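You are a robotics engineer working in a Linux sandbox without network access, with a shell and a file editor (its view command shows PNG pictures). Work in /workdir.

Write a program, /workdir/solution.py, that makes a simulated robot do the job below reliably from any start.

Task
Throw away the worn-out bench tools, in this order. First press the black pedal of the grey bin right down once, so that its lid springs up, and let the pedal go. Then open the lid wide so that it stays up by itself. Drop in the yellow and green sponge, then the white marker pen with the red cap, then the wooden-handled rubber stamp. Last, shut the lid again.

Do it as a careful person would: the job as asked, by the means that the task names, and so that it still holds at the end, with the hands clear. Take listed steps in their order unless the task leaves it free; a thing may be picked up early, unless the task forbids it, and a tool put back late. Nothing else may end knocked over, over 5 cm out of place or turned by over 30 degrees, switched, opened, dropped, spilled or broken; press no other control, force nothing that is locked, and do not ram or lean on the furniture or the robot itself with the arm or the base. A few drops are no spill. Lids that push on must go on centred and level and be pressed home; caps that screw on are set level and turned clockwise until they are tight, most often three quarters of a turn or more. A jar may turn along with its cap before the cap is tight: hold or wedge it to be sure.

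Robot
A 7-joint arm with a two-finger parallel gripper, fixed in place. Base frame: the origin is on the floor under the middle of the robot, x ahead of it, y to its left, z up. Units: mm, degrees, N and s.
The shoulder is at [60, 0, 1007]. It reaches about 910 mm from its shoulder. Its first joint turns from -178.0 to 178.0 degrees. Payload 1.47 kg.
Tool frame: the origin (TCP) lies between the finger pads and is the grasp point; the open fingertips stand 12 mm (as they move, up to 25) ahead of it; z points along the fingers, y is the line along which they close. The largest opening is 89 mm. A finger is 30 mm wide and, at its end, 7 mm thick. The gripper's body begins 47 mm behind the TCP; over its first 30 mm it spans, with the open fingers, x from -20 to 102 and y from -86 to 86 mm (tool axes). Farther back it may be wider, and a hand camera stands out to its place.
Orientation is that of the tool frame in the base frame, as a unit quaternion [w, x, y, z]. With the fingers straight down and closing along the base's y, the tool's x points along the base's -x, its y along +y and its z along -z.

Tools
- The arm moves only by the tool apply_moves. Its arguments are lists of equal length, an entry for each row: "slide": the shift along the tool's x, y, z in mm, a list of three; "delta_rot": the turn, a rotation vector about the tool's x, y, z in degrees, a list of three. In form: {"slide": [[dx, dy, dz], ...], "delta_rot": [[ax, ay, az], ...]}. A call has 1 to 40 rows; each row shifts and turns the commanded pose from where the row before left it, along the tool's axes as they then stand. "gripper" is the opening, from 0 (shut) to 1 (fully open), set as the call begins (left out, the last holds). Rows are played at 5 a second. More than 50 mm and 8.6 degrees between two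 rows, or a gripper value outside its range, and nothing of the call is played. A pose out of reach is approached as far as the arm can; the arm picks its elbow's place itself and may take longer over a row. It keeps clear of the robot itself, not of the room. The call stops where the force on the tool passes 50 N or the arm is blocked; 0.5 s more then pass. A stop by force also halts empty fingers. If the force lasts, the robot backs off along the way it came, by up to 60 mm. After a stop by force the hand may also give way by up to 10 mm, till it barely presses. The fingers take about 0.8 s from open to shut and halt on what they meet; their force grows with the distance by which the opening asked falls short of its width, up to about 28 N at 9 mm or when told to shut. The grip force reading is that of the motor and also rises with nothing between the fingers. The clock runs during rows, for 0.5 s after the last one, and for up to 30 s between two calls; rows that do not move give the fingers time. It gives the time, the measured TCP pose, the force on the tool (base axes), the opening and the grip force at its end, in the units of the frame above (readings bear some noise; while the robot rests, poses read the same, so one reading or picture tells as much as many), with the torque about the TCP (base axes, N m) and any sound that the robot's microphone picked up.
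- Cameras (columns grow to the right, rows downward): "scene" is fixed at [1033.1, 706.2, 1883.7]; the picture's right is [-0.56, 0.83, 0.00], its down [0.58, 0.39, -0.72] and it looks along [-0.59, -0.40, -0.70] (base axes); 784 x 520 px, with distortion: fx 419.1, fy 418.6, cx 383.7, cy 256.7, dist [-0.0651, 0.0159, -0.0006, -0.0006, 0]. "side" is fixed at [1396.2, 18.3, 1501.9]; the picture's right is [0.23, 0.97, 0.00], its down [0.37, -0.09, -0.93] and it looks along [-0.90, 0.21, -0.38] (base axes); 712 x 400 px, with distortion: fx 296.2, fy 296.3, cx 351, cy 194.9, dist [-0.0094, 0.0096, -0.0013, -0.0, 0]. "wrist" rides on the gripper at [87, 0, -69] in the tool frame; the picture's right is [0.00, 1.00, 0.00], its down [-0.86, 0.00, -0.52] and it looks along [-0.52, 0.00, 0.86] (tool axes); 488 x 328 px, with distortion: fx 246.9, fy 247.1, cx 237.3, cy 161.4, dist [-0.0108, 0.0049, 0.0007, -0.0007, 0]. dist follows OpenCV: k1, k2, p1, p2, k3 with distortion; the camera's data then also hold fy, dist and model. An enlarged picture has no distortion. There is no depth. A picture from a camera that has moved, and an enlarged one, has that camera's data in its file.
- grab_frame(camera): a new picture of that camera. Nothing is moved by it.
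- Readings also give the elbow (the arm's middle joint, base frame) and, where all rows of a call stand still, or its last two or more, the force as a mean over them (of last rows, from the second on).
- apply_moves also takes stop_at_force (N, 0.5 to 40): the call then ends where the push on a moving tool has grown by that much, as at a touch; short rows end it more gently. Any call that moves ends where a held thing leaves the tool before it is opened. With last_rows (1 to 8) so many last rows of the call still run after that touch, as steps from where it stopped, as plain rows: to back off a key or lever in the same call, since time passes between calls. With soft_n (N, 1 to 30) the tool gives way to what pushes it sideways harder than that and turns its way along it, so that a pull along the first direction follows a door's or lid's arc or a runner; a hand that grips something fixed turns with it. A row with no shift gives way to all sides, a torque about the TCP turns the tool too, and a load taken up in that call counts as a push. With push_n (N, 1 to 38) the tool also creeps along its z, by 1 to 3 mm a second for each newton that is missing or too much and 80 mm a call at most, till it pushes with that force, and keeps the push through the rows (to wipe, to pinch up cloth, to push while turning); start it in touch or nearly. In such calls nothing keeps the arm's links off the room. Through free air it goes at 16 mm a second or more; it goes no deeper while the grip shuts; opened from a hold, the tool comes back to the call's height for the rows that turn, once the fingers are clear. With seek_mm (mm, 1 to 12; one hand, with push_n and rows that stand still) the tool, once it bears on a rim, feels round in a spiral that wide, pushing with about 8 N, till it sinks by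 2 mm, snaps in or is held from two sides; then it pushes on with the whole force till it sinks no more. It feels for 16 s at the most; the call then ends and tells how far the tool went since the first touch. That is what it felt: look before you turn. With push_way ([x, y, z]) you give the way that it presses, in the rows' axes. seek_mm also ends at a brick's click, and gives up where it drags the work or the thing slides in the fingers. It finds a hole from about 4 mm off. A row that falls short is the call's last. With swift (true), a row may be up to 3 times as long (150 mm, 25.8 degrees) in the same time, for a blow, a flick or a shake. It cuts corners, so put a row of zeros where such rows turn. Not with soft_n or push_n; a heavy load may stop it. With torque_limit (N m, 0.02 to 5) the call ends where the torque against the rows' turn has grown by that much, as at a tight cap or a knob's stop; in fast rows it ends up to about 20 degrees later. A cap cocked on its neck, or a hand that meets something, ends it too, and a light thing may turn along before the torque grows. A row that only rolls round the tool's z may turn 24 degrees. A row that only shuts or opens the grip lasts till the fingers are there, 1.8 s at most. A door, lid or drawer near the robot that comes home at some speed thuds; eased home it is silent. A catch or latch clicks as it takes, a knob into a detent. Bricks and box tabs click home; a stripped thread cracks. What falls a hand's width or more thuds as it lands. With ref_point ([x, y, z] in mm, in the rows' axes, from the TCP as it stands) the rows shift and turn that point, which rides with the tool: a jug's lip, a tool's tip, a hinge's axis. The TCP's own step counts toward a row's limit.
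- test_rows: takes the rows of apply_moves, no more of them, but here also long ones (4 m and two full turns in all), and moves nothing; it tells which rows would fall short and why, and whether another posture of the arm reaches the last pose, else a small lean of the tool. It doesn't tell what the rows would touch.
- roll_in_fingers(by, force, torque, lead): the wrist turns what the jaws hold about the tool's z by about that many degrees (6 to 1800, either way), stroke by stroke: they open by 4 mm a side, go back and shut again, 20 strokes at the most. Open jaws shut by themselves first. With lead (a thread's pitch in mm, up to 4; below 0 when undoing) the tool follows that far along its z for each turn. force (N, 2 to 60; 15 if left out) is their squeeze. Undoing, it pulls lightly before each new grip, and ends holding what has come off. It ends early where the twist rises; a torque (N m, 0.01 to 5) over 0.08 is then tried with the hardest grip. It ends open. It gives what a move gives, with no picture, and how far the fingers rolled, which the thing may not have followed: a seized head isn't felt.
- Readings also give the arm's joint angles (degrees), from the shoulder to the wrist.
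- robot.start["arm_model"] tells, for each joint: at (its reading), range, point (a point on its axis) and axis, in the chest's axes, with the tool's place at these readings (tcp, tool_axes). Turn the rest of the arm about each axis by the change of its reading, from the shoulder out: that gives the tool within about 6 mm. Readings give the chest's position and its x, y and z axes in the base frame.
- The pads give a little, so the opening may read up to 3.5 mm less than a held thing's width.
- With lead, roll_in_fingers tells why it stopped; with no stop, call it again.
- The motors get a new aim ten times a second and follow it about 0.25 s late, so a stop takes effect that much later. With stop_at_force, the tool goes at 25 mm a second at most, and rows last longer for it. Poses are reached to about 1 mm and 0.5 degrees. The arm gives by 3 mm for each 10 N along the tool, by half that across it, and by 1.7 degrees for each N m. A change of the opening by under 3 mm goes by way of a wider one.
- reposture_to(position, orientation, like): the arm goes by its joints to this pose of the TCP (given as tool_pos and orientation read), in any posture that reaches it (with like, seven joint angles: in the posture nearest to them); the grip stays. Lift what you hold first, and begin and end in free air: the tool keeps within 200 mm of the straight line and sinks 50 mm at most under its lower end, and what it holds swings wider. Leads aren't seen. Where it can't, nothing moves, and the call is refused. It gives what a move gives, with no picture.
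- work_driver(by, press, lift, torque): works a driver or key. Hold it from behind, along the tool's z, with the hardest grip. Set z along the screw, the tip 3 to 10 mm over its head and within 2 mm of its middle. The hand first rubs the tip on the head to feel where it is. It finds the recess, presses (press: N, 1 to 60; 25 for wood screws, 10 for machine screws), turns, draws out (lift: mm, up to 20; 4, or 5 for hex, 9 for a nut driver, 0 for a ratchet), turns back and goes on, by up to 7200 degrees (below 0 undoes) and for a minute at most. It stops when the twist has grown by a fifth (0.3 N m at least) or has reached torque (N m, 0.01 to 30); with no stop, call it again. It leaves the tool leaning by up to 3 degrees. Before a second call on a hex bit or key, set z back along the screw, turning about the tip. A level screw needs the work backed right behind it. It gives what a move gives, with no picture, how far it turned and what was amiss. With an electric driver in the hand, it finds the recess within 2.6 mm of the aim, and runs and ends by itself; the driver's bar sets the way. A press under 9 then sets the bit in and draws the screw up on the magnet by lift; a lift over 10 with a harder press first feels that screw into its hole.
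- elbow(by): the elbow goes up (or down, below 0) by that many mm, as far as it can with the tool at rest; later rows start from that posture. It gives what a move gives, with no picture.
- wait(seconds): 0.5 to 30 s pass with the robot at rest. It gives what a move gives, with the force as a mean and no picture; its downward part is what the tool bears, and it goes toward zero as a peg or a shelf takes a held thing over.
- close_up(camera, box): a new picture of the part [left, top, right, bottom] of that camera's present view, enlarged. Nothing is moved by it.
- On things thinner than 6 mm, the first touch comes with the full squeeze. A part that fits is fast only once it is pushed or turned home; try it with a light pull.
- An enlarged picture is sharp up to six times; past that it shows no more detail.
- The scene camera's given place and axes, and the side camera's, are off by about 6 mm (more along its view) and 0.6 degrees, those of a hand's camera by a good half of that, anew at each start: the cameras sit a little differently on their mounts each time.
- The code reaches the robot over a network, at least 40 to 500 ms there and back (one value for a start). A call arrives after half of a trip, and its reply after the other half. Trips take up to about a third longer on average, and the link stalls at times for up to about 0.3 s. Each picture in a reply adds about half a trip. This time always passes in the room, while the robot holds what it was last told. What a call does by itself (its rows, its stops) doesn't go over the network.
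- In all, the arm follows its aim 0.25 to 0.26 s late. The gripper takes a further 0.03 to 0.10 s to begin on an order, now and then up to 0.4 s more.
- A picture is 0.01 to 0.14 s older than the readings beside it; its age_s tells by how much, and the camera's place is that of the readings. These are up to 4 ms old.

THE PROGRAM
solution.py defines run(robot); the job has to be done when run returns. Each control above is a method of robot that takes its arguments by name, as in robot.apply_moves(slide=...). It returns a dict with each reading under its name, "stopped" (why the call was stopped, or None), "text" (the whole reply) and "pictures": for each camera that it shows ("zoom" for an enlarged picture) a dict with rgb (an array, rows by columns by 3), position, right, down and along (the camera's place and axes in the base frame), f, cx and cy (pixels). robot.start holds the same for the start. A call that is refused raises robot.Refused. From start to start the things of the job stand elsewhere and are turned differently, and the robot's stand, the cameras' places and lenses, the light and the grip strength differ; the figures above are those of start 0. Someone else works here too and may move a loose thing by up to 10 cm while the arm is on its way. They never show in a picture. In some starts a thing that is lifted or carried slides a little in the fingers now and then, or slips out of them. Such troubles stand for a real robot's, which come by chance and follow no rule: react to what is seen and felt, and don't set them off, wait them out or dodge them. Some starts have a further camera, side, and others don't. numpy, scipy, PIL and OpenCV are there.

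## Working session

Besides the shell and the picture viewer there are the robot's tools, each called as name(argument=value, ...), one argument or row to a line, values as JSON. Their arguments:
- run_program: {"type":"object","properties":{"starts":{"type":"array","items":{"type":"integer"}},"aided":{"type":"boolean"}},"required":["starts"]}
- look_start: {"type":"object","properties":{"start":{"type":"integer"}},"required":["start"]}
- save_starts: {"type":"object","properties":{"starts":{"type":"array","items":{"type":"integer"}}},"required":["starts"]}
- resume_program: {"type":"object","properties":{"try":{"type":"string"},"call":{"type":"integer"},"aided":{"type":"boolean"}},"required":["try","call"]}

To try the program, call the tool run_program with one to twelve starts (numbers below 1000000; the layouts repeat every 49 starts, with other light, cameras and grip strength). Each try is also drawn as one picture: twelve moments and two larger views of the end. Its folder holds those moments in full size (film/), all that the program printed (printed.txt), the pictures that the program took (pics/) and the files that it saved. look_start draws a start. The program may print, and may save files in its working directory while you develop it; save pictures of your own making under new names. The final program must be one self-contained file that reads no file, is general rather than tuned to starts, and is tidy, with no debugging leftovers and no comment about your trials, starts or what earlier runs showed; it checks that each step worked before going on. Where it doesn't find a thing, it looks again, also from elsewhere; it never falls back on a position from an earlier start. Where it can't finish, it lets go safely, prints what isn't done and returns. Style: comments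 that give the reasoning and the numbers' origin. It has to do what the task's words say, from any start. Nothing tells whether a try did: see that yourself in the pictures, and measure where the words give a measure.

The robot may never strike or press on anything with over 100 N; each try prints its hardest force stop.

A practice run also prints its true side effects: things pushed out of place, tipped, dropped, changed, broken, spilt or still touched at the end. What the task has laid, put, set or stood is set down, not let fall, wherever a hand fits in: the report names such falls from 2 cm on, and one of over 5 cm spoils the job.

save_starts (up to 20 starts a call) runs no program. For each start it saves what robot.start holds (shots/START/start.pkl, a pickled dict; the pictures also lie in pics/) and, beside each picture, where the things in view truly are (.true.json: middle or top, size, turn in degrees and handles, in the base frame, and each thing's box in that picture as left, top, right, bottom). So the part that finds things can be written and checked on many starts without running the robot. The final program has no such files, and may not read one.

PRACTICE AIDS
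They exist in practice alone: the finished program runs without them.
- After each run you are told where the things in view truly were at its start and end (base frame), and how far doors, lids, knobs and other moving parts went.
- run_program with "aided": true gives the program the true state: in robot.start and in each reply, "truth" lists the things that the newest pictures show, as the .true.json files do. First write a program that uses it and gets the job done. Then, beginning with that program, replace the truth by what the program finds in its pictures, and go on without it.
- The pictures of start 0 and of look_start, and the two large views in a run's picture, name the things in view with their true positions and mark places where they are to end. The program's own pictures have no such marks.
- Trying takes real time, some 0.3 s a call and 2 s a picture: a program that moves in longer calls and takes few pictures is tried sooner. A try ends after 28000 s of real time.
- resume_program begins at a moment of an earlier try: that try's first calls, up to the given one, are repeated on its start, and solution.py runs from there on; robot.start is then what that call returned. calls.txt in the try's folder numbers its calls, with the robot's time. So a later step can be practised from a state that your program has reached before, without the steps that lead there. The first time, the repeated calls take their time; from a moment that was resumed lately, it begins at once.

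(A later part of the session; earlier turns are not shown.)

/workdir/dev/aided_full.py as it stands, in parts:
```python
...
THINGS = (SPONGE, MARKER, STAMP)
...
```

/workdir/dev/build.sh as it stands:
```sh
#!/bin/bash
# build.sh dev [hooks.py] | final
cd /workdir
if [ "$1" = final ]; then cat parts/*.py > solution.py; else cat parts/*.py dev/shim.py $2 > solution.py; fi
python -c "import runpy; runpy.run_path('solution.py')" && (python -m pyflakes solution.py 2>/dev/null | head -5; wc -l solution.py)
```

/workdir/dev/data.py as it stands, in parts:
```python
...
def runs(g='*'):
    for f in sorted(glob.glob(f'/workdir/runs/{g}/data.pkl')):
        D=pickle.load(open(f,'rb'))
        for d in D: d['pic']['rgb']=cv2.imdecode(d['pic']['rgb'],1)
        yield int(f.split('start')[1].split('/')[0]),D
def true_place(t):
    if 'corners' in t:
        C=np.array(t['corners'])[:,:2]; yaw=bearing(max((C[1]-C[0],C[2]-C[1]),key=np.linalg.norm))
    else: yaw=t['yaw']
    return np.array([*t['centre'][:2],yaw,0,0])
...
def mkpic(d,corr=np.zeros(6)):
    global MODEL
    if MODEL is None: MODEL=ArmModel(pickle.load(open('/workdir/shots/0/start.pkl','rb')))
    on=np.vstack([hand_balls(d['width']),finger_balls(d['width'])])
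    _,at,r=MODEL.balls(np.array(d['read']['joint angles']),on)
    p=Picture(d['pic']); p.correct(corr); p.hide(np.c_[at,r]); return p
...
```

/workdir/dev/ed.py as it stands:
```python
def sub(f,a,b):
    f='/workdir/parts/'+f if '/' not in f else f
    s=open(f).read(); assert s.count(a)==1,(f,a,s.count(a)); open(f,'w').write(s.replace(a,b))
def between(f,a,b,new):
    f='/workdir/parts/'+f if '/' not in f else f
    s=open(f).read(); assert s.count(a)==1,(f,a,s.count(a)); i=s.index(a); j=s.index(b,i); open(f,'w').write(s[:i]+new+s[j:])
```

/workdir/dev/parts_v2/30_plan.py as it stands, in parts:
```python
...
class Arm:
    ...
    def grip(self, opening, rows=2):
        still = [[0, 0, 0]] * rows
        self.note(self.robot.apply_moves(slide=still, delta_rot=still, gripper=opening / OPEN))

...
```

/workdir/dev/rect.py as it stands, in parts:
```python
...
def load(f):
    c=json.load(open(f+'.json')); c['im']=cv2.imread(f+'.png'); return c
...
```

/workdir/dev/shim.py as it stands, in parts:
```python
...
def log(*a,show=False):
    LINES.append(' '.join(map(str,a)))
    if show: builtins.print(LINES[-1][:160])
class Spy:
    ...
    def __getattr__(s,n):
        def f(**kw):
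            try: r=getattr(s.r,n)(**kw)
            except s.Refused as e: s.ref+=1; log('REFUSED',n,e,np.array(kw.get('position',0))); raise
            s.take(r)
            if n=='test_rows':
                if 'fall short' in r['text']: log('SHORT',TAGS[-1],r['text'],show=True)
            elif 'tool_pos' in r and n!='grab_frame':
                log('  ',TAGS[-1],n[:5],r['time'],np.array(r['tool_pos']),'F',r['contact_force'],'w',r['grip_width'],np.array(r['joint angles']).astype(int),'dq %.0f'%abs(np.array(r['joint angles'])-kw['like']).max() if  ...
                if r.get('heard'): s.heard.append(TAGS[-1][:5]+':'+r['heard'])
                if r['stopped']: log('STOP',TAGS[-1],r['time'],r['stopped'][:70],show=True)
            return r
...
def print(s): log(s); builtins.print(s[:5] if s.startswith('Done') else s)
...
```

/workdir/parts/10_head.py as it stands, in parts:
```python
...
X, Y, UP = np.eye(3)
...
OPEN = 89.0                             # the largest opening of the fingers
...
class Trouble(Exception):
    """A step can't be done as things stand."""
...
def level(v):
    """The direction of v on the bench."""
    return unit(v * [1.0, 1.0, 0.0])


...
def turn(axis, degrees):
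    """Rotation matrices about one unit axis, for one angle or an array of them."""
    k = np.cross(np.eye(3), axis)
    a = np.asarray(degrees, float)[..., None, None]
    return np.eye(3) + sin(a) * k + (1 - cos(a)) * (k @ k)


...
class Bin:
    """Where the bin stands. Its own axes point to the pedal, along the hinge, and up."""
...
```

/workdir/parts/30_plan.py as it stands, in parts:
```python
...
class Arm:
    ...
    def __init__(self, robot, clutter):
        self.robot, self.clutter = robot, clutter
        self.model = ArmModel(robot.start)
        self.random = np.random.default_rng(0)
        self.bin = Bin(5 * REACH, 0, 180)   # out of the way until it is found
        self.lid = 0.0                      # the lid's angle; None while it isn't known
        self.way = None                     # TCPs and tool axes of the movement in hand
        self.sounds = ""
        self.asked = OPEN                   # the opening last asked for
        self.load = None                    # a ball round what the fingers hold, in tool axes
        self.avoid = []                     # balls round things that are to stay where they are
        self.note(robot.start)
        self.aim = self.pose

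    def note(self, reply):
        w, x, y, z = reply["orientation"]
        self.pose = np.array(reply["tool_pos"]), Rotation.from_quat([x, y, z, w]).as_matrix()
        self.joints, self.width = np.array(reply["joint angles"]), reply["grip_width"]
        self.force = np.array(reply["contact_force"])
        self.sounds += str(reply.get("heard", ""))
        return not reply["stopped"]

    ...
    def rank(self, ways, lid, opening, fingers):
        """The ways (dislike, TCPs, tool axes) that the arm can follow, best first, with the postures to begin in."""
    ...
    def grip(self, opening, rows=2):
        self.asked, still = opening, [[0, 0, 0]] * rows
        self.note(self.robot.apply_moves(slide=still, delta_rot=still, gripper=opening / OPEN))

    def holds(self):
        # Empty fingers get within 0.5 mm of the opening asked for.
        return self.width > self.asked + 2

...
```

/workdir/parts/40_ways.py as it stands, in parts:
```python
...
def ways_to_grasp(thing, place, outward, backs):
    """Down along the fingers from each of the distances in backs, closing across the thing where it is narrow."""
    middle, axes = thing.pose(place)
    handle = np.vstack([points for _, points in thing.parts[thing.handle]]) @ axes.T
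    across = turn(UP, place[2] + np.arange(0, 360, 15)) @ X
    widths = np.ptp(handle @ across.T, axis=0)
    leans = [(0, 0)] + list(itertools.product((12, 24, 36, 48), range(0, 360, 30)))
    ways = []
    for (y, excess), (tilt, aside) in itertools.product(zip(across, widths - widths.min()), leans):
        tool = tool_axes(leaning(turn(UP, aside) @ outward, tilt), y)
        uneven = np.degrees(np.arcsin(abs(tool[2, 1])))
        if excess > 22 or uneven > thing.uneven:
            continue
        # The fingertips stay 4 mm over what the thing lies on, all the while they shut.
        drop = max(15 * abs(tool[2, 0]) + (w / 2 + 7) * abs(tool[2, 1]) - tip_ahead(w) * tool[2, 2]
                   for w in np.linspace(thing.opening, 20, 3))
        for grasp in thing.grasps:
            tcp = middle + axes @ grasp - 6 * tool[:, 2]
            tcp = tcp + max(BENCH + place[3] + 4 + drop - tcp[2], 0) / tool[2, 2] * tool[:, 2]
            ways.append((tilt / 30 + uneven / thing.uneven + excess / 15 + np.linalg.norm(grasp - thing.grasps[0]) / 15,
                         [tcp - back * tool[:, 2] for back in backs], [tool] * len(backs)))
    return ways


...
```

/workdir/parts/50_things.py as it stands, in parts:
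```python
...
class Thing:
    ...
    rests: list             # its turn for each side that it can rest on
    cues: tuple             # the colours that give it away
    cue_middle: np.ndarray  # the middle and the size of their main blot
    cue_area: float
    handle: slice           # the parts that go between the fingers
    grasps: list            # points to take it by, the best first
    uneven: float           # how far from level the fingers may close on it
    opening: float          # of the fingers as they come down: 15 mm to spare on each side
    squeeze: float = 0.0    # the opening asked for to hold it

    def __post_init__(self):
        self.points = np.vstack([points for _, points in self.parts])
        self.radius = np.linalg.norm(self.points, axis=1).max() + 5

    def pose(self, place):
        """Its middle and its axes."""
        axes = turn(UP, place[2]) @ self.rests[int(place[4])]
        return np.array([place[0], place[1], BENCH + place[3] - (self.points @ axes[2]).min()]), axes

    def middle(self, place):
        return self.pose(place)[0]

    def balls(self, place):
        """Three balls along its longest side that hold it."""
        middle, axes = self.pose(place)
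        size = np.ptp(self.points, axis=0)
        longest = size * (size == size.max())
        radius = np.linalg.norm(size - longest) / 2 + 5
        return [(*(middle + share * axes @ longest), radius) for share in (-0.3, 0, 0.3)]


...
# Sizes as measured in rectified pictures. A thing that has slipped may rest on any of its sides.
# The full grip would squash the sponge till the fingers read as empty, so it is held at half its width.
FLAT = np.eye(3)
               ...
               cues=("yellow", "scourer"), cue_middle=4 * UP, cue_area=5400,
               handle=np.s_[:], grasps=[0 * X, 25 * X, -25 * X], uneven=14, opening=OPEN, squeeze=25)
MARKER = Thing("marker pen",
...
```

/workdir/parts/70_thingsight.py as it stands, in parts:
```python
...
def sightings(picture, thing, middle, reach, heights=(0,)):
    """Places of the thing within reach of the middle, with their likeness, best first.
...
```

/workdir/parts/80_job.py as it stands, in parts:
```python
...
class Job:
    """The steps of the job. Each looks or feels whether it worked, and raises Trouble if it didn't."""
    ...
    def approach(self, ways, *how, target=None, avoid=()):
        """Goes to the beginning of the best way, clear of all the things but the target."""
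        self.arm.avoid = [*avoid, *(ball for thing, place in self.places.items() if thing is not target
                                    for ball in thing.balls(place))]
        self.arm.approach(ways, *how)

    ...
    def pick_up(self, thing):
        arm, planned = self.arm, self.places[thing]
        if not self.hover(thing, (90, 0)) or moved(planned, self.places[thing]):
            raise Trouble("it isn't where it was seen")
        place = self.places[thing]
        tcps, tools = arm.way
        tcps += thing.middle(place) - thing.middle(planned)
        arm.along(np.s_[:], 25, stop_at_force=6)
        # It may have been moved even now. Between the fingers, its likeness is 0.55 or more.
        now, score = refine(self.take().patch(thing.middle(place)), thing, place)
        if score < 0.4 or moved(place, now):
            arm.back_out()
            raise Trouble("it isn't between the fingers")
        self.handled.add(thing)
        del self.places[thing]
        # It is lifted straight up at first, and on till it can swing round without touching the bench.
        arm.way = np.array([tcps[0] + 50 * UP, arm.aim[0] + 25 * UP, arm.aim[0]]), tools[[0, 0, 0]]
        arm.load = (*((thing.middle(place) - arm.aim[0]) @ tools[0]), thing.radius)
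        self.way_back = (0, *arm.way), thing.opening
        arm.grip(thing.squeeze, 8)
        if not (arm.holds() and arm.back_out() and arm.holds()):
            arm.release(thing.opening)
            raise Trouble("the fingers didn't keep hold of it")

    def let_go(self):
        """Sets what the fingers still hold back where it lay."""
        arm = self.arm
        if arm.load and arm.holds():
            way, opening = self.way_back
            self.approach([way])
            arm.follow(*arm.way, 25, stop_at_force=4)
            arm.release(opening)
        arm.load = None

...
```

```bash
cd /workdir/dev && python - <<'E'
from ed import *
P='30_plan.py'
sub(P,"        self.asked = OPEN                   # the opening last asked for\n","")
sub(P,"self.asked, still = opening, [[0, 0, 0]] * rows","still = [[0, 0, 0]] * rows")
sub(P,'''        # Empty fingers get within 0.5 mm of the opening asked for.
        return self.width > self.asked + 2''','''        # Empty fingers either shut fully or rest where asked with about 0.2 N; even the sponge takes 3 N.
        return self.width > 2 and self.grip_force > 0.8''')
sub(P,'''        self.force = np.array(reply["contact_force"])''','''        self.force, self.grip_force = np.array(reply["contact_force"]), reply["grip_force"]''')
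T='50_things.py'
sub(T,'squeeze=25','squeeze=45')
sub(T,'# The full grip would squash the sponge till the fingers read as empty, so it is held at half its width.','# A hard grip wrings the soft sponge out of the fingers, so it is squeezed by a quarter of its width only.')
sub('/workdir/dev/shim.py',"'w',r['grip_width'],","'w',r['grip_width'],'g',r['grip_force'],")
# the squeeze has to follow the width that is really between the fingers (the sponge may lie on its side)
sub(T,'squeeze=45','squeeze=0.75')
sub(T,"squeeze: float = 0.0    # the opening asked for to hold it","squeeze: float = 0.0    # the opening asked for to hold it, as a share of its width")
sub(T,'''    def balls(self, place):''','''    def widths(self, place):
        """Level directions, 15 degrees apart, and how wide its handle is along each."""
        across = turn(UP, place[2] + np.arange(0, 360, 15)) @ X
        handle = np.vstack([points for _, points in self.parts[self.handle]]) @ self.pose(place)[1].T
        return across, np.ptp(handle @ across.T, axis=0)

    def balls(self, place):''')
between('40_ways.py','    handle = np.vstack','    leans = ','    across, widths = thing.widths(place)\n')
sub('80_job.py','arm.grip(thing.squeeze, 8)','arm.grip(thing.squeeze * thing.widths(place)[1].min(), 8)')
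E
cat > h_blind.py <<'E'
_i=Job.__init__
def _init2(self,robot): _i(self,robot); self.fixed=[]
Job.__init__=_init2
E
cat > h_place.py <<'E'
# sets each thing down gently close to the bin once, so that it has to be picked up there
_p=Job.pick_up; _seen=set(); _rng=np.random.default_rng(int(time.time()))
def _pick(self,thing):
    _p(self,thing)
    if thing in _seen: return
    _seen.add(thing); arm=self.arm; B=arm.bin; (d,P,R),op=self.way_back
    arm.avoid=[(*b[:3],b[3]+10) for t,pl in self.places.items() for b in t.balls(pl)]
    for rad in range(175,300,10):
        ways=[]
        for a in range(-50,51,10):
            c=B.foot+rad*turn(UP,a)@level(P[-1]-B.foot); c[2]=P[-1][2]
            if (self.clutter.heights[np.linalg.norm((self.clutter.cells-c)[...,:2],axis=-1)<90]>20).any(): continue
            for roll in range(0,360,30): ways.append((_rng.random(),[c+140*UP,c+25*UP,c],turn(UP,roll)@R))
        keep=arm.load; k=arm.rank(ways,arm.lid,op,True) if ways else []
        if k: self.way_back=ways[k[0][0]],op; break
    raise Trouble('test: set down at %d'%rad)
Job.pick_up=_pick
E
cat > h_shift.py <<'E'
# falsifies the bin's place once before each movement at the bin
_seen=set(); _rng=np.random.default_rng(int(time.time()))
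def _shift(self,key):
    if key in _seen: return
    _seen.add(key); d=turn(UP,_rng.uniform(0,360))@X*_rng.uniform(25,45); tell=_rng.random()<.3
    self.arm.bin=Bin(*(self.arm.bin.place+d)); log('test: shift',key,d@self.arm.bin.axes,tell,show=True)
    if tell: self.watch=self.watch[0],self.watch[1]+d
def _hook(name,after):
    g=getattr(Job,name)
    def f(self,*a):
        if not after: _shift(self,name)
        r=g(self,*a)
        if after: _shift(self,name)
        return r
    setattr(Job,name,f)
_hook('press_pedal',0); _hook('look_at_lid',1); _hook('pick_up',1); _hook('shut_lid',0)
E
./build.sh dev "dev/h_blind.py dev/h_place.py"
```

```text
1451 solution.py
```

run_program(
  starts=[3001,3011,3022],
)

```text
start 3001: the program ran to its end; ended at 249 s after 137 calls; force stops 0; side effects: marker is still touched; picture: runs/017_start3001/film.png
truly, at the start (base frame, mm): pedal middle [236.0, 682.0, 799.0], turned to -0.0 degrees (shut 0.0, open 6.0); pedal bin lid middle [88.0, 661.0, 1123.0], turned to -0.0 degrees (shut 0.0, open 94.0); sponge middle [380.0, 269.0, 776.0]; marker pen middle [219.0, 361.0, 769.0], turned -45.0 degrees; rubber stamp middle [583.0, 502.0, 799.0], turned 77.0 degrees
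truly, at the end (base frame, mm): pedal middle [236.0, 682.0, 799.0], turned to -0.0 degrees (shut 0.0, open 6.0); pedal bin lid middle [-60.0, 641.0, 1234.0], turned to 94.0 degrees (shut 0.0, open 94.0); sponge middle [98.0, 689.0, 800.0]; marker pen middle [220.0, 361.0, 909.0], turned -45.0 degrees; rubber stamp middle [583.0, 502.0, 799.0], turned 77.0 degrees; warranty card middle [488.0, 445.0, 760.0], its own corners [[440.0, 438.0, 760.0], [489.0, 397.0, 760.0], [536.0, 452.0, 760.0], [487.0, 494.0, 760.0]], 100% lying open; pedal bin middle [87.0, 661.0, 932.0], turned 98.0 degrees; adhesive strip middle [534.0, 392.0, 760.0], its own corners [[503.0, 386.0, 760.0], [522.0, 363.0, 760.0], [565.0, 398.0, 760.0], [546.0, 422.0, 760.0]], 100% lying open; adhesive strip middle [569.0, 364.0, 760.0], its own corners [[540.0, 353.0, 760.0], [562.0, 333.0, 760.0], [599.0, 375.0, 760.0], [576.0, 395.0, 760.0]], 100% lying open
truly, parts that move: pedal turns from 0 (shut) to 6 (open) degrees: -0 at the start, -0 to 6.5 on the way, -0 at the end; pedal bin lid turns from 0 (shut) to 94 (open) degrees: -0 at the start, -0 to 94 on the way, 94 at the end
TROUBLE throw_away_sponge test: set down at 195
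STOP start 143.1 stopped in row 31: the force on the tool changed by as much as was ask
TROUBLE throw_away_marker test: set down at 205
TROUBLE start the arm finds no clear way there
TROUBLE start the arm finds no clear way there
TROUBLE start the arm finds no clear way there
TROUBLE start the arm finds no clear way there
TROUBLE start the arm finds no clear way there
TROUBLE start the arm finds no clear way there
TROUBLE start the arm finds no clear way there
Couldn't drop in the marker pen: the arm finds no clear way there. Not done: drop in the marker pen, drop in the rubber stamp, shut the lid.
t 248.7 refused 0 press:click

start 3011: the program ran to its end; ended at 237 s after 137 calls; force stops 0; side effects: marker is still touched; picture: runs/017_start3011/film.png
truly, at the start (base frame, mm): pedal middle [458.0, 479.0, 799.0], turned to -0.0 degrees (shut 0.0, open 6.0); pedal bin lid middle [352.0, 584.0, 1123.0], turned to -0.0 degrees (shut 0.0, open 94.0); sponge middle [231.0, 69.0, 776.0]; marker pen middle [260.0, 250.0, 769.0], turned -90.0 degrees; rubber stamp middle [392.0, 94.0, 799.0], turned -137.0 degrees
truly, at the end (base frame, mm): pedal middle [458.0, 480.0, 799.0], turned to -0.0 degrees (shut 0.0, open 6.0); pedal bin lid middle [246.0, 689.0, 1234.0], turned to 94.0 degrees (shut 0.0, open 94.0); sponge middle [339.0, 539.0, 800.0]; marker pen middle [259.0, 250.0, 910.0], turned -90.0 degrees; rubber stamp middle [392.0, 94.0, 799.0], turned -137.0 degrees; warranty card middle [510.0, 120.0, 760.0], its own corners [[471.0, 149.0, 760.0], [477.0, 85.0, 760.0], [549.0, 91.0, 760.0], [543.0, 155.0, 760.0]], 100% lying open; pedal bin middle [351.0, 585.0, 932.0], turned 45.0 degrees; adhesive strip middle [505.0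, 50.0, 760.0], its own corners [[479.0, 68.0, 760.0], [476.0, 38.0, 760.0], [531.0, 32.0, 760.0], [534.0, 62.0, 760.0]], 100% lying open; adhesive strip middle [510.0, 5.0, 760.0], its own corners [[481.0, 18.0, 760.0], [483.0, -12.0, 760.0], [539.0, -8.0, 760.0], [537.0, 22.0, 760.0]], 100% lying open
truly, parts that move: pedal turns from 0 (shut) to 6 (open) degrees: -0 at the start, -0 to 6.5 on the way, -0 at the end; pedal bin lid turns from 0 (shut) to 94 (open) degrees: -0 at the start, -0 to 94 on the way, 94 at the end
TROUBLE throw_away_sponge test: set down at 195
STOP start 140.3 stopped in row 31: the force on the tool changed by as much as was ask
TROUBLE throw_away_marker test: set down at 205
TROUBLE start the arm finds no clear way there
TROUBLE start the arm finds no clear way there
TROUBLE start the arm finds no clear way there
TROUBLE start the arm finds no clear way there
TROUBLE start the arm finds no clear way there
TROUBLE start the arm finds no clear way there
TROUBLE start the arm finds no clear way there
Couldn't drop in the marker pen: the arm finds no clear way there. Not done: drop in the marker pen, drop in the rubber stamp, shut the lid.
t 237.3 refused 0 press:click press:thud

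start 3022: the program ran to its end; ended at 467 s after 278 calls; force stops 0; side effects: none; picture: runs/017_start3022/film.png
truly, at the start (base frame, mm): pedal middle [309.0, -389.0, 799.0], turned to -0.0 degrees (shut 0.0, open 6.0); pedal bin lid middle [444.0, -452.0, 1123.0], turned to -0.0 degrees (shut 0.0, open 94.0); sponge middle [76.0, -442.0, 776.0]; marker pen middle [50.0, -360.0, 769.0], turned -180.0 degrees; rubber stamp middle [72.0, -626.0, 799.0], turned 108.0 degrees
truly, at the end (base frame, mm): pedal middle [309.0, -389.0, 799.0], turned to -0.0 degrees (shut 0.0, open 6.0); pedal bin lid middle [444.0, -452.0, 1123.0], turned to -0.0 degrees (shut 0.0, open 94.0); sponge middle [445.0, -456.0, 800.0]; marker pen middle [412.0, -410.0, 792.0], turned 47.0 degrees; rubber stamp middle [410.0, -380.0, 812.0], turned 24.0 degrees
truly, parts that move: pedal turns from 0 (shut) to 6 (open) degrees: -0 at the start, -0 to 6.5 on the way, -0 at the end; pedal bin lid turns from 0 (shut) to 94 (open) degrees: -0 at the start, -0 to 94 on the way, -0 at the end
TROUBLE throw_away_sponge test: set down at 195
STOP start 137.5 stopped in row 31: the force on the tool changed by as much as was ask
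TROUBLE throw_away_marker test: set down at 205
STOP start 248.3 stopped in row 31: the force on the tool changed by as much as was ask
TROUBLE throw_away_rubber test: set down at 185
STOP start 348.0 stopped in row 31: the force on the tool changed by as much as was ask
Done:
t 466.9 refused 1 press:click press:thud
```

```bash
cd /workdir/dev && python - <<'E'
from ed import *
sub('80_job.py','''            self.approach([way])
''','''            arm.load = (0, 0, 0, 0)     # it did fit there, even if the ball round it doesn't
            self.approach([way], None, opening)
''')
sub('/workdir/dev/h_place.py','keep=arm.load;','arm.load=(*arm.load[:3],arm.load[3]-7);')
sub('/workdir/dev/h_place.py','range(175,300,10)','range(165,300,8)')
sub('/workdir/dev/shim.py',"r['stopped'][:70],show=True)","r['stopped'][:50],show=TAGS[-1]!='start')")
E
./build.sh dev "dev/h_blind.py dev/h_place.py"
```

```text
1452 solution.py
```

run_program(
  starts=[3001,3011,3042],
)

```text
start 3001: the program ran to its end; ended at 522 s after 289 calls; force stops 0; side effects: none; picture: runs/018_start3001/film.png
truly, at the start (base frame, mm): pedal middle [236.0, 682.0, 799.0], turned to -0.0 degrees (shut 0.0, open 6.0); pedal bin lid middle [88.0, 661.0, 1123.0], turned to -0.0 degrees (shut 0.0, open 94.0); sponge middle [380.0, 269.0, 776.0]; marker pen middle [219.0, 361.0, 769.0], turned -45.0 degrees; rubber stamp middle [583.0, 502.0, 799.0], turned 77.0 degrees
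truly, at the end (base frame, mm): pedal middle [236.0, 682.0, 799.0], turned to -0.0 degrees (shut 0.0, open 6.0); pedal bin lid middle [88.0, 661.0, 1123.0], turned to -0.0 degrees (shut 0.0, open 94.0); sponge middle [79.0, 697.0, 800.0]; marker pen middle [26.0, 675.0, 793.0], turned -103.0 degrees; rubber stamp middle [91.0, 589.0, 800.0], turned 99.0 degrees
truly, parts that move: pedal turns from 0 (shut) to 6 (open) degrees: -0 at the start, -0 to 6.5 on the way, -0 at the end; pedal bin lid turns from 0 (shut) to 94 (open) degrees: -0 at the start, -0 to 94 on the way, -0 at the end
TROUBLE throw_away_sponge test: set down at 181
TROUBLE throw_away_marker test: set down at 181
STOP pick_up_marker 294.4 stopped in row 19: the force on the tool changed b
TROUBLE pick_up_marker the hand was stopped on its way
TROUBLE throw_away_rubber test: set down at 181
Done:
t 521.1 refused 0 press:click

start 3011: the program ran to its end; ended at 452 s after 260 calls; force stops 0; side effects: none; picture: runs/018_start3011/film.png
truly, at the start (base frame, mm): pedal middle [458.0, 479.0, 799.0], turned to -0.0 degrees (shut 0.0, open 6.0); pedal bin lid middle [352.0, 584.0, 1123.0], turned to -0.0 degrees (shut 0.0, open 94.0); sponge middle [231.0, 69.0, 776.0]; marker pen middle [260.0, 250.0, 769.0], turned -90.0 degrees; rubber stamp middle [392.0, 94.0, 799.0], turned -137.0 degrees
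truly, at the end (base frame, mm): pedal middle [458.0, 480.0, 799.0], turned to -0.0 degrees (shut 0.0, open 6.0); pedal bin lid middle [352.0, 584.0, 1123.0], turned to -0.0 degrees (shut 0.0, open 94.0); sponge middle [370.0, 602.0, 800.0]; marker pen middle [302.0, 553.0, 792.0], turned -66.0 degrees; rubber stamp middle [262.0, 568.0, 823.0], turned -66.0 degrees
truly, parts that move: pedal turns from 0 (shut) to 6 (open) degrees: -0 at the start, -0 to 6.5 on the way, -0 at the end; pedal bin lid turns from 0 (shut) to 94 (open) degrees: -0 at the start, -0 to 94 on the way, -0 at the end
TROUBLE throw_away_sponge test: set down at 181
TROUBLE throw_away_marker test: set down at 181
TROUBLE throw_away_rubber test: set down at 181
Done:
t 451.3 refused 0 press:click press:thud

start 3042: the program ran to its end; ended at 501 s after 288 calls; force stops 0; side effects: none; picture: runs/018_start3042/film.png
truly, at the start (base frame, mm): pedal middle [564.0, 276.0, 799.0], turned to -0.0 degrees (shut 0.0, open 6.0); pedal bin lid middle [474.0, 394.0, 1123.0], turned to -0.0 degrees (shut 0.0, open 94.0); sponge middle [479.0, -4.0, 776.0]; marker pen middle [360.0, 50.0, 769.0], turned -90.0 degrees; rubber stamp middle [651.0, 110.0, 799.0], turned -110.0 degrees
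truly, at the end (base frame, mm): pedal middle [564.0, 276.0, 799.0], turned to -0.0 degrees (shut 0.0, open 6.0); pedal bin lid middle [474.0, 394.0, 1123.0], turned to -0.0 degrees (shut 0.0, open 94.0); sponge middle [488.0, 404.0, 800.0]; marker pen middle [559.0, 394.0, 793.0], turned -92.0 degrees; rubber stamp middle [422.0, 384.0, 823.0], turned -153.0 degrees
truly, parts that move: pedal turns from 0 (shut) to 6 (open) degrees: -0 at the start, -0 to 6.5 on the way, -0 at the end; pedal bin lid turns from 0 (shut) to 94 (open) degrees: -0 at the start, -0 to 94 on the way, -0 at the end
TROUBLE throw_away_sponge test: set down at 181
TROUBLE pick_up_marker the fingers didn't keep hold of it
TROUBLE throw_away_marker test: set down at 181
TROUBLE throw_away_rubber test: set down at 181
Done:
t 500.6 refused 0 press:click press:thud
```

```bash
cd /workdir && grep -B9 "TROUBLE pick" runs/018_start3001/log.txt | cut -c1-150;  grep -A16 "TROUBLE pick" runs/018_start3001/log.txt | grep -E "SIGHT" | cut -c1-100; echo; grep -B6 "TROUBLE pick" runs/018_start3042/log.txt | cut -c1-150; python - <<'E'
import glob,re,numpy as np
S=''.join(open(f).read() for f in glob.glob('/workdir/runs/01[78]*/log.txt'))
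print('held sponge',np.percentile([float(m[2]) for m in re.finditer(r'_sponge .* w ([\d.]+) g ([\d.]+)',S) if float(m[1])<60],[0,10,50,100]))
print('empty',np.percentile([float(m[2]) for m in re.finditer(r'find_(?:marker|rubber) .* w ([\d.]+) g ([\d.]+)',S) if float(m[1])<70],[0,50,90,100]))
print([ (m[1],m[2],m[3]) for m in re.finditer(r'PIC \d+ wrist\n  REFINE (\w+) \[ *\S+ +\S+ +\S+ +(\S+) .*\] (\S+)',S)][-20:])
E
dev/build.sh dev dev/h_shift.py
```

```text
   pick_up_marker repos 287.1 [148.5 469.6 880. ] F [-0.7, -0.7, 0.1] w 47.7 g 0.0 [ 70   5   5 127  15  43 108] dq 5 
   pick_up_marker wait 288.3 [148.8 469.4 879.7] F [-0.1, -0.1, -0.7] w 47.7 g 0.0 [ 70   4   5 128  15  43 108]  
  PIC 26 wrist
  SIGHT marker 0.8s [130.9 484.5 135.    0.    0. ] 0.86 [167.5 448.  316.   24.    0. ] 0.52
  REFINE marker [130.8 484.  135.    0.    0. ] 0.86
   pick_up_marker apply 294.4 [136.1 480.5 801.9] F [0.5, -0.2, 0.2] w 47.7 g 0.0 [ 70  15   7 129  17  30 107]  
STOP pick_up_marker 294.4 stopped in row 19: the force on the tool changed b
   pick_up_marker wait 295.6 [136.1 480.5 801.9] F [0.7, -0.4, -0.2] w 47.7 g 0.0 [ 70  15   7 129  17  30 107]  
   pick_up_marker apply 297.8 [149.6 469.1 880.6] F [-0.1, 0.1, -0.1] w 47.7 g 0.0 [ 69   4   6 128  15  43 108]  
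TROUBLE pick_up_marker the hand was stopped on its way

  PIC 20 wrist
  REFINE marker [359.7  49.9 270.    0.    0. ] 0.84
   pick_up_marker apply 214.3 [360.8  55.5 793. ] F [0.0, 0.3, 0.2] w 17.0 g 28.1 [ 16  -5  -1 155 -16  38 -61]  
   pick_up_marker apply 217.1 [368.5  72.4 929.4] F [0.2, 0.1, -0.3] w 0.7 g 2.3 [ 19 -21   0 143 -10  65 -65]  
   pick_up_marker apply 219.6 [368.5  72.4 929.2] F [-0.2, 0.4, -0.2] w 47.8 g 0.0 [ 19 -21   0 143 -10  65 -65]  
   pick_up_marker apply 220.4 [368.5  72.4 929.2] F [0.2, 0.1, -1.2] w 47.8 g 0.0 [ 19 -21   0 143 -10  65 -65]  
TROUBLE pick_up_marker the fingers didn't keep hold of it
held sponge [2.3  3.44 6.2  8.7 ]
empty [0.  0.1 0.1 0.2]
[('sponge', '12.', '0.67'), ('marker', '0.', '0.85'), ('marker', '0.', '0.84'), ('rubber', '0.', '0.85'), ('rubber', '0.', '0.82'), ('sponge', '0.', '0.58'), ('sponge', '0.', '0.60'), ('marker', '0.', '0.84'), ('marker', '0.', '0.82'), ('rubber', '0.', '0.85'), ('rubber', '0.', '0.78'), ('sponge', '0.', '0.67'), ('sponge', '12.', '0.70'), ('marker', '0.', '0.85'), ('sponge', '0.', '0.66'), ('sponge', '0.', '0.62'), ('marker', '0.', '0.85'), ('marker', '0.', '0.82'), ('rubber', '0.', '0.80'), ('rubber', '0.', '0.79')]
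1448 solution.py
```

run_program(
  starts=[3101,3113,3066,3138],
)

```text
start 3101: the program ran to its end; ended at 563 s after 307 calls; force stops 0; side effects: none; picture: runs/019_start3101/film.png
truly, at the start (base frame, mm): pedal middle [288.0, 549.0, 799.0], turned to -0.0 degrees (shut 0.0, open 6.0); pedal bin lid middle [141.0, 575.0, 1123.0], turned to -0.0 degrees (shut 0.0, open 94.0); sponge middle [336.0, 428.0, 776.0]; marker pen middle [219.0, 290.0, 769.0], turned -45.0 degrees; rubber stamp middle [397.0, 268.0, 799.0], turned -105.0 degrees
truly, at the end (base frame, mm): pedal middle [288.0, 549.0, 799.0], turned to -0.0 degrees (shut 0.0, open 6.0); pedal bin lid middle [141.0, 575.0, 1123.0], turned to -0.0 degrees (shut 0.0, open 94.0); sponge middle [156.0, 595.0, 800.0]; marker pen middle [182.0, 645.0, 793.0], turned -31.0 degrees; rubber stamp middle [96.0, 520.0, 806.0], turned 49.0 degrees
truly, parts that move: pedal turns from 0 (shut) to 6 (open) degrees: -0 at the start, -0 to 6.5 on the way, -0 at the end; pedal bin lid turns from 0 (shut) to 94 (open) degrees: -0 at the start, -0 to 94 on the way, -0 at the end
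test: shift press_pedal [ 38.4 -18.5   0. ] False
TROUBLE press_pedal the pedal didn't go right down
test: shift look_at_lid [ 17.7 -40.8   0. ] False
TROUBLE open_lid the lid doesn't stay up
test: shift pick_up [-23.1  11.3   0. ] True
TROUBLE throw_away_sponge the bin has been moved
test: shift shut_lid [-28.4   5.1   0. ] False
STOP shut_lid 500.1 stopped in row 8: the force on the tool changed by
TROUBLE shut_lid the hand was stopped on its way
Done:
t 562.0 refused 0 press:click press:thud

start 3113: the program ran to its end; ended at 395 s after 241 calls; force stops 0; side effects: none; picture: runs/019_start3113/film.png
truly, at the start (base frame, mm): pedal middle [272.0, 195.0, 799.0], turned to -0.0 degrees (shut 0.0, open 6.0); pedal bin lid middle [270.0, 344.0, 1123.0], turned to -0.0 degrees (shut 0.0, open 94.0); sponge middle [595.0, -49.0, 776.0]; marker pen middle [431.0, 78.0, 769.0], turned -45.0 degrees; rubber stamp middle [813.0, 245.0, 799.0], turned 88.0 degrees
truly, at the end (base frame, mm): pedal middle [289.0, 198.0, 799.0], turned to -0.0 degrees (shut 0.0, open 6.0); pedal bin lid middle [278.0, 346.0, 1123.0], turned to -0.0 degrees (shut 0.0, open 94.0)
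truly, parts that move: pedal turns from 0 (shut) to 6 (open) degrees: -0 at the start, -0 to 6.5 on the way, -0 at the end; pedal bin lid turns from 0 (shut) to 94 (open) degrees: -0 at the start, -0 to 94 on the way, -0 at the end
test: shift press_pedal [ -9.7 -27.9   0. ] True
TROUBLE press_pedal the bin has been moved
test: shift look_at_lid [-18.4  18.9   0. ] True
TROUBLE open_lid the bin has been moved
test: shift pick_up [ -3.2 -28.1   0. ] False
test: shift shut_lid [-12.2 -32.6   0. ] False
STOP shut_lid 336.4 stopped in row 5: the force on the tool changed by
TROUBLE shut_lid the hand was stopped on its way
Done:
t 395.2 refused 1 press:click

start 3066: the program ran to its end; ended at 450 s after 243 calls; force stops 2, the hardest at 55 N; side effects: none; picture: runs/019_start3066/film.png
truly, at the start (base frame, mm): pedal middle [235.0, 436.0, 799.0], turned to -0.0 degrees (shut 0.0, open 6.0); pedal bin lid middle [221.0, 584.0, 1123.0], turned to -0.0 degrees (shut 0.0, open 94.0); sponge middle [482.0, 315.0, 776.0]; marker pen middle [290.0, 290.0, 769.0], turned -45.0 degrees; rubber stamp middle [621.0, 447.0, 799.0], turned -64.0 degrees
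truly, at the end (base frame, mm): pedal middle [235.0, 436.0, 799.0], turned to -0.0 degrees (shut 0.0, open 6.0); pedal bin lid middle [221.0, 584.0, 1123.0], turned to -0.0 degrees (shut 0.0, open 94.0); sponge middle [216.0, 616.0, 800.0]; marker pen middle [305.0, 568.0, 792.0], turned -103.0 degrees; rubber stamp middle [244.0, 517.0, 800.0], turned 121.0 degrees; pedal bin middle [221.0, 586.0, 932.0], turned 6.0 degrees
truly, parts that move: pedal turns from 0 (shut) to 6 (open) degrees: -0 at the start, -0 to 6.5 on the way, -0 at the end; pedal bin lid turns from 0 (shut) to 94 (open) degrees: -0 at the start, -0 to 94 on the way, -0 at the end
test: shift press_pedal [ 2.3 40.4  0. ] False
test: shift look_at_lid [ 32.3 -31.    0. ] False
TROUBLE open_lid the lid doesn't stay up
test: shift pick_up [-43.7  -9.    0. ] False
test: shift shut_lid [ -4.1 -29.7   0. ] False
STOP look_at_lid 412.1 the force on the tool passed its limit at 50 N (th
STOP look_at_lid 415.1 the force on the tool passed its limit at 55 N (th
Done:
t 448.8 refused 1 press:click shut_:thud

start 3138: the program ran to its end; ended at 532 s after 326 calls; force stops 0; side effects: none; picture: runs/019_start3138/film.png
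truly, at the start (base frame, mm): pedal middle [561.0, 57.0, 799.0], turned to -0.0 degrees (shut 0.0, open 6.0); pedal bin lid middle [633.0, 187.0, 1123.0], turned to -0.0 degrees (shut 0.0, open 94.0); sponge middle [828.0, -206.0, 776.0]; marker pen middle [510.0, -200.0, 769.0], turned -90.0 degrees; rubber stamp middle [667.0, -425.0, 799.0], turned 19.0 degrees
truly, at the end (base frame, mm): pedal middle [561.0, 57.0, 799.0], turned to -0.0 degrees (shut 0.0, open 6.0); pedal bin lid middle [634.0, 187.0, 1123.0], turned to -0.0 degrees (shut 0.0, open 94.0); sponge middle [629.0, 186.0, 800.0]; marker pen middle [666.0, 264.0, 792.0], turned 154.0 degrees; rubber stamp middle [622.0, 124.0, 800.0], turned -53.0 degrees; pedal bin middle [634.0, 188.0, 932.0], turned -29.0 degrees
truly, parts that move: pedal turns from 0 (shut) to 6 (open) degrees: -0 at the start, -0 to 6.5 on the way, -0 at the end; pedal bin lid turns from 0 (shut) to 94 (open) degrees: -0 at the start, -0 to 94 on the way, -0 at the end
test: shift press_pedal [-43.4   1.9   0. ] False
STOP press_pedal 33.7 stopped in row 20: the force on the tool changed b
TROUBLE press_pedal the hand was stopped on its way
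test: shift look_at_lid [-32.1  -9.6   0. ] False
STOP open_lid 115.8 stopped in row 13: the force on the tool changed b
TROUBLE open_lid the hand was stopped on its way
test: shift pick_up [ 8.1 24.   0. ] True
TROUBLE throw_away_sponge the bin has been moved
STOP pick_up_sponge 276.5 stopped in row 4: the held thing left the tool; th
TROUBLE pick_up_sponge the fingers didn't keep hold of it
STOP throw_away_sponge 318.1 the held thing left the tool; the commanded pose i
TROUBLE throw_away_sponge it slipped out of the fingers
test: shift shut_lid [27.1  1.3  0. ] False
STOP shut_lid 485.1 stopped in row 17: the force on the tool changed b
Done:
t 531.9 refused 1 press:click press:thud shut_:thud
```

```bash
cd /workdir/dev && cat > t9.py <<'E'
from data import *
import collections
CORR=pickle.load(open('corr.pkl','rb')); S=collections.defaultdict(list)
for n,D in runs('0[01][80]_*'):
    if n not in CORR: continue
    for d in D:
        if d['cam']=='wrist' and d['tag'].endswith('near'):
            t=[t for t in THINGS if t.name[:6]==d['tag'][:6]][0]; p=mkpic(d,CORR[n]); pl=true_place(d['truth'][t.name])
            S[t.name].append([max([f[1] for f in sightings(p,t,t.middle(pl),90,(h,))]+[0]) for h in (-24,-12,0,12,24)])
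for k,v in S.items():
    v=np.array(v); v=v[v[:,2]>0]; v=v-v[:,2:3]; print(k,[np.percentile(v,q,axis=0).round(2).tolist() for q in (0,50,100)])
E
OMP_NUM_THREADS=1 timeout 500 python t9.py
```

```text
sponge [[-0.23, -0.16, 0.0, -0.05, -0.19], [-0.2, -0.14, 0.0, -0.03, -0.16], [0.01, 0.01, 0.0, 0.11, -0.0]]
marker pen [[-0.27, -0.18, 0.0, -0.1, -0.25], [-0.11, -0.06, 0.0, -0.08, -0.21], [-0.03, 0.01, 0.0, -0.06, -0.13]]
rubber stamp [[-0.09, -0.02, 0.0, -0.07, -0.2], [-0.06, -0.0, 0.0, -0.05, -0.15], [-0.04, 0.01, 0.0, -0.03, -0.1]]
```

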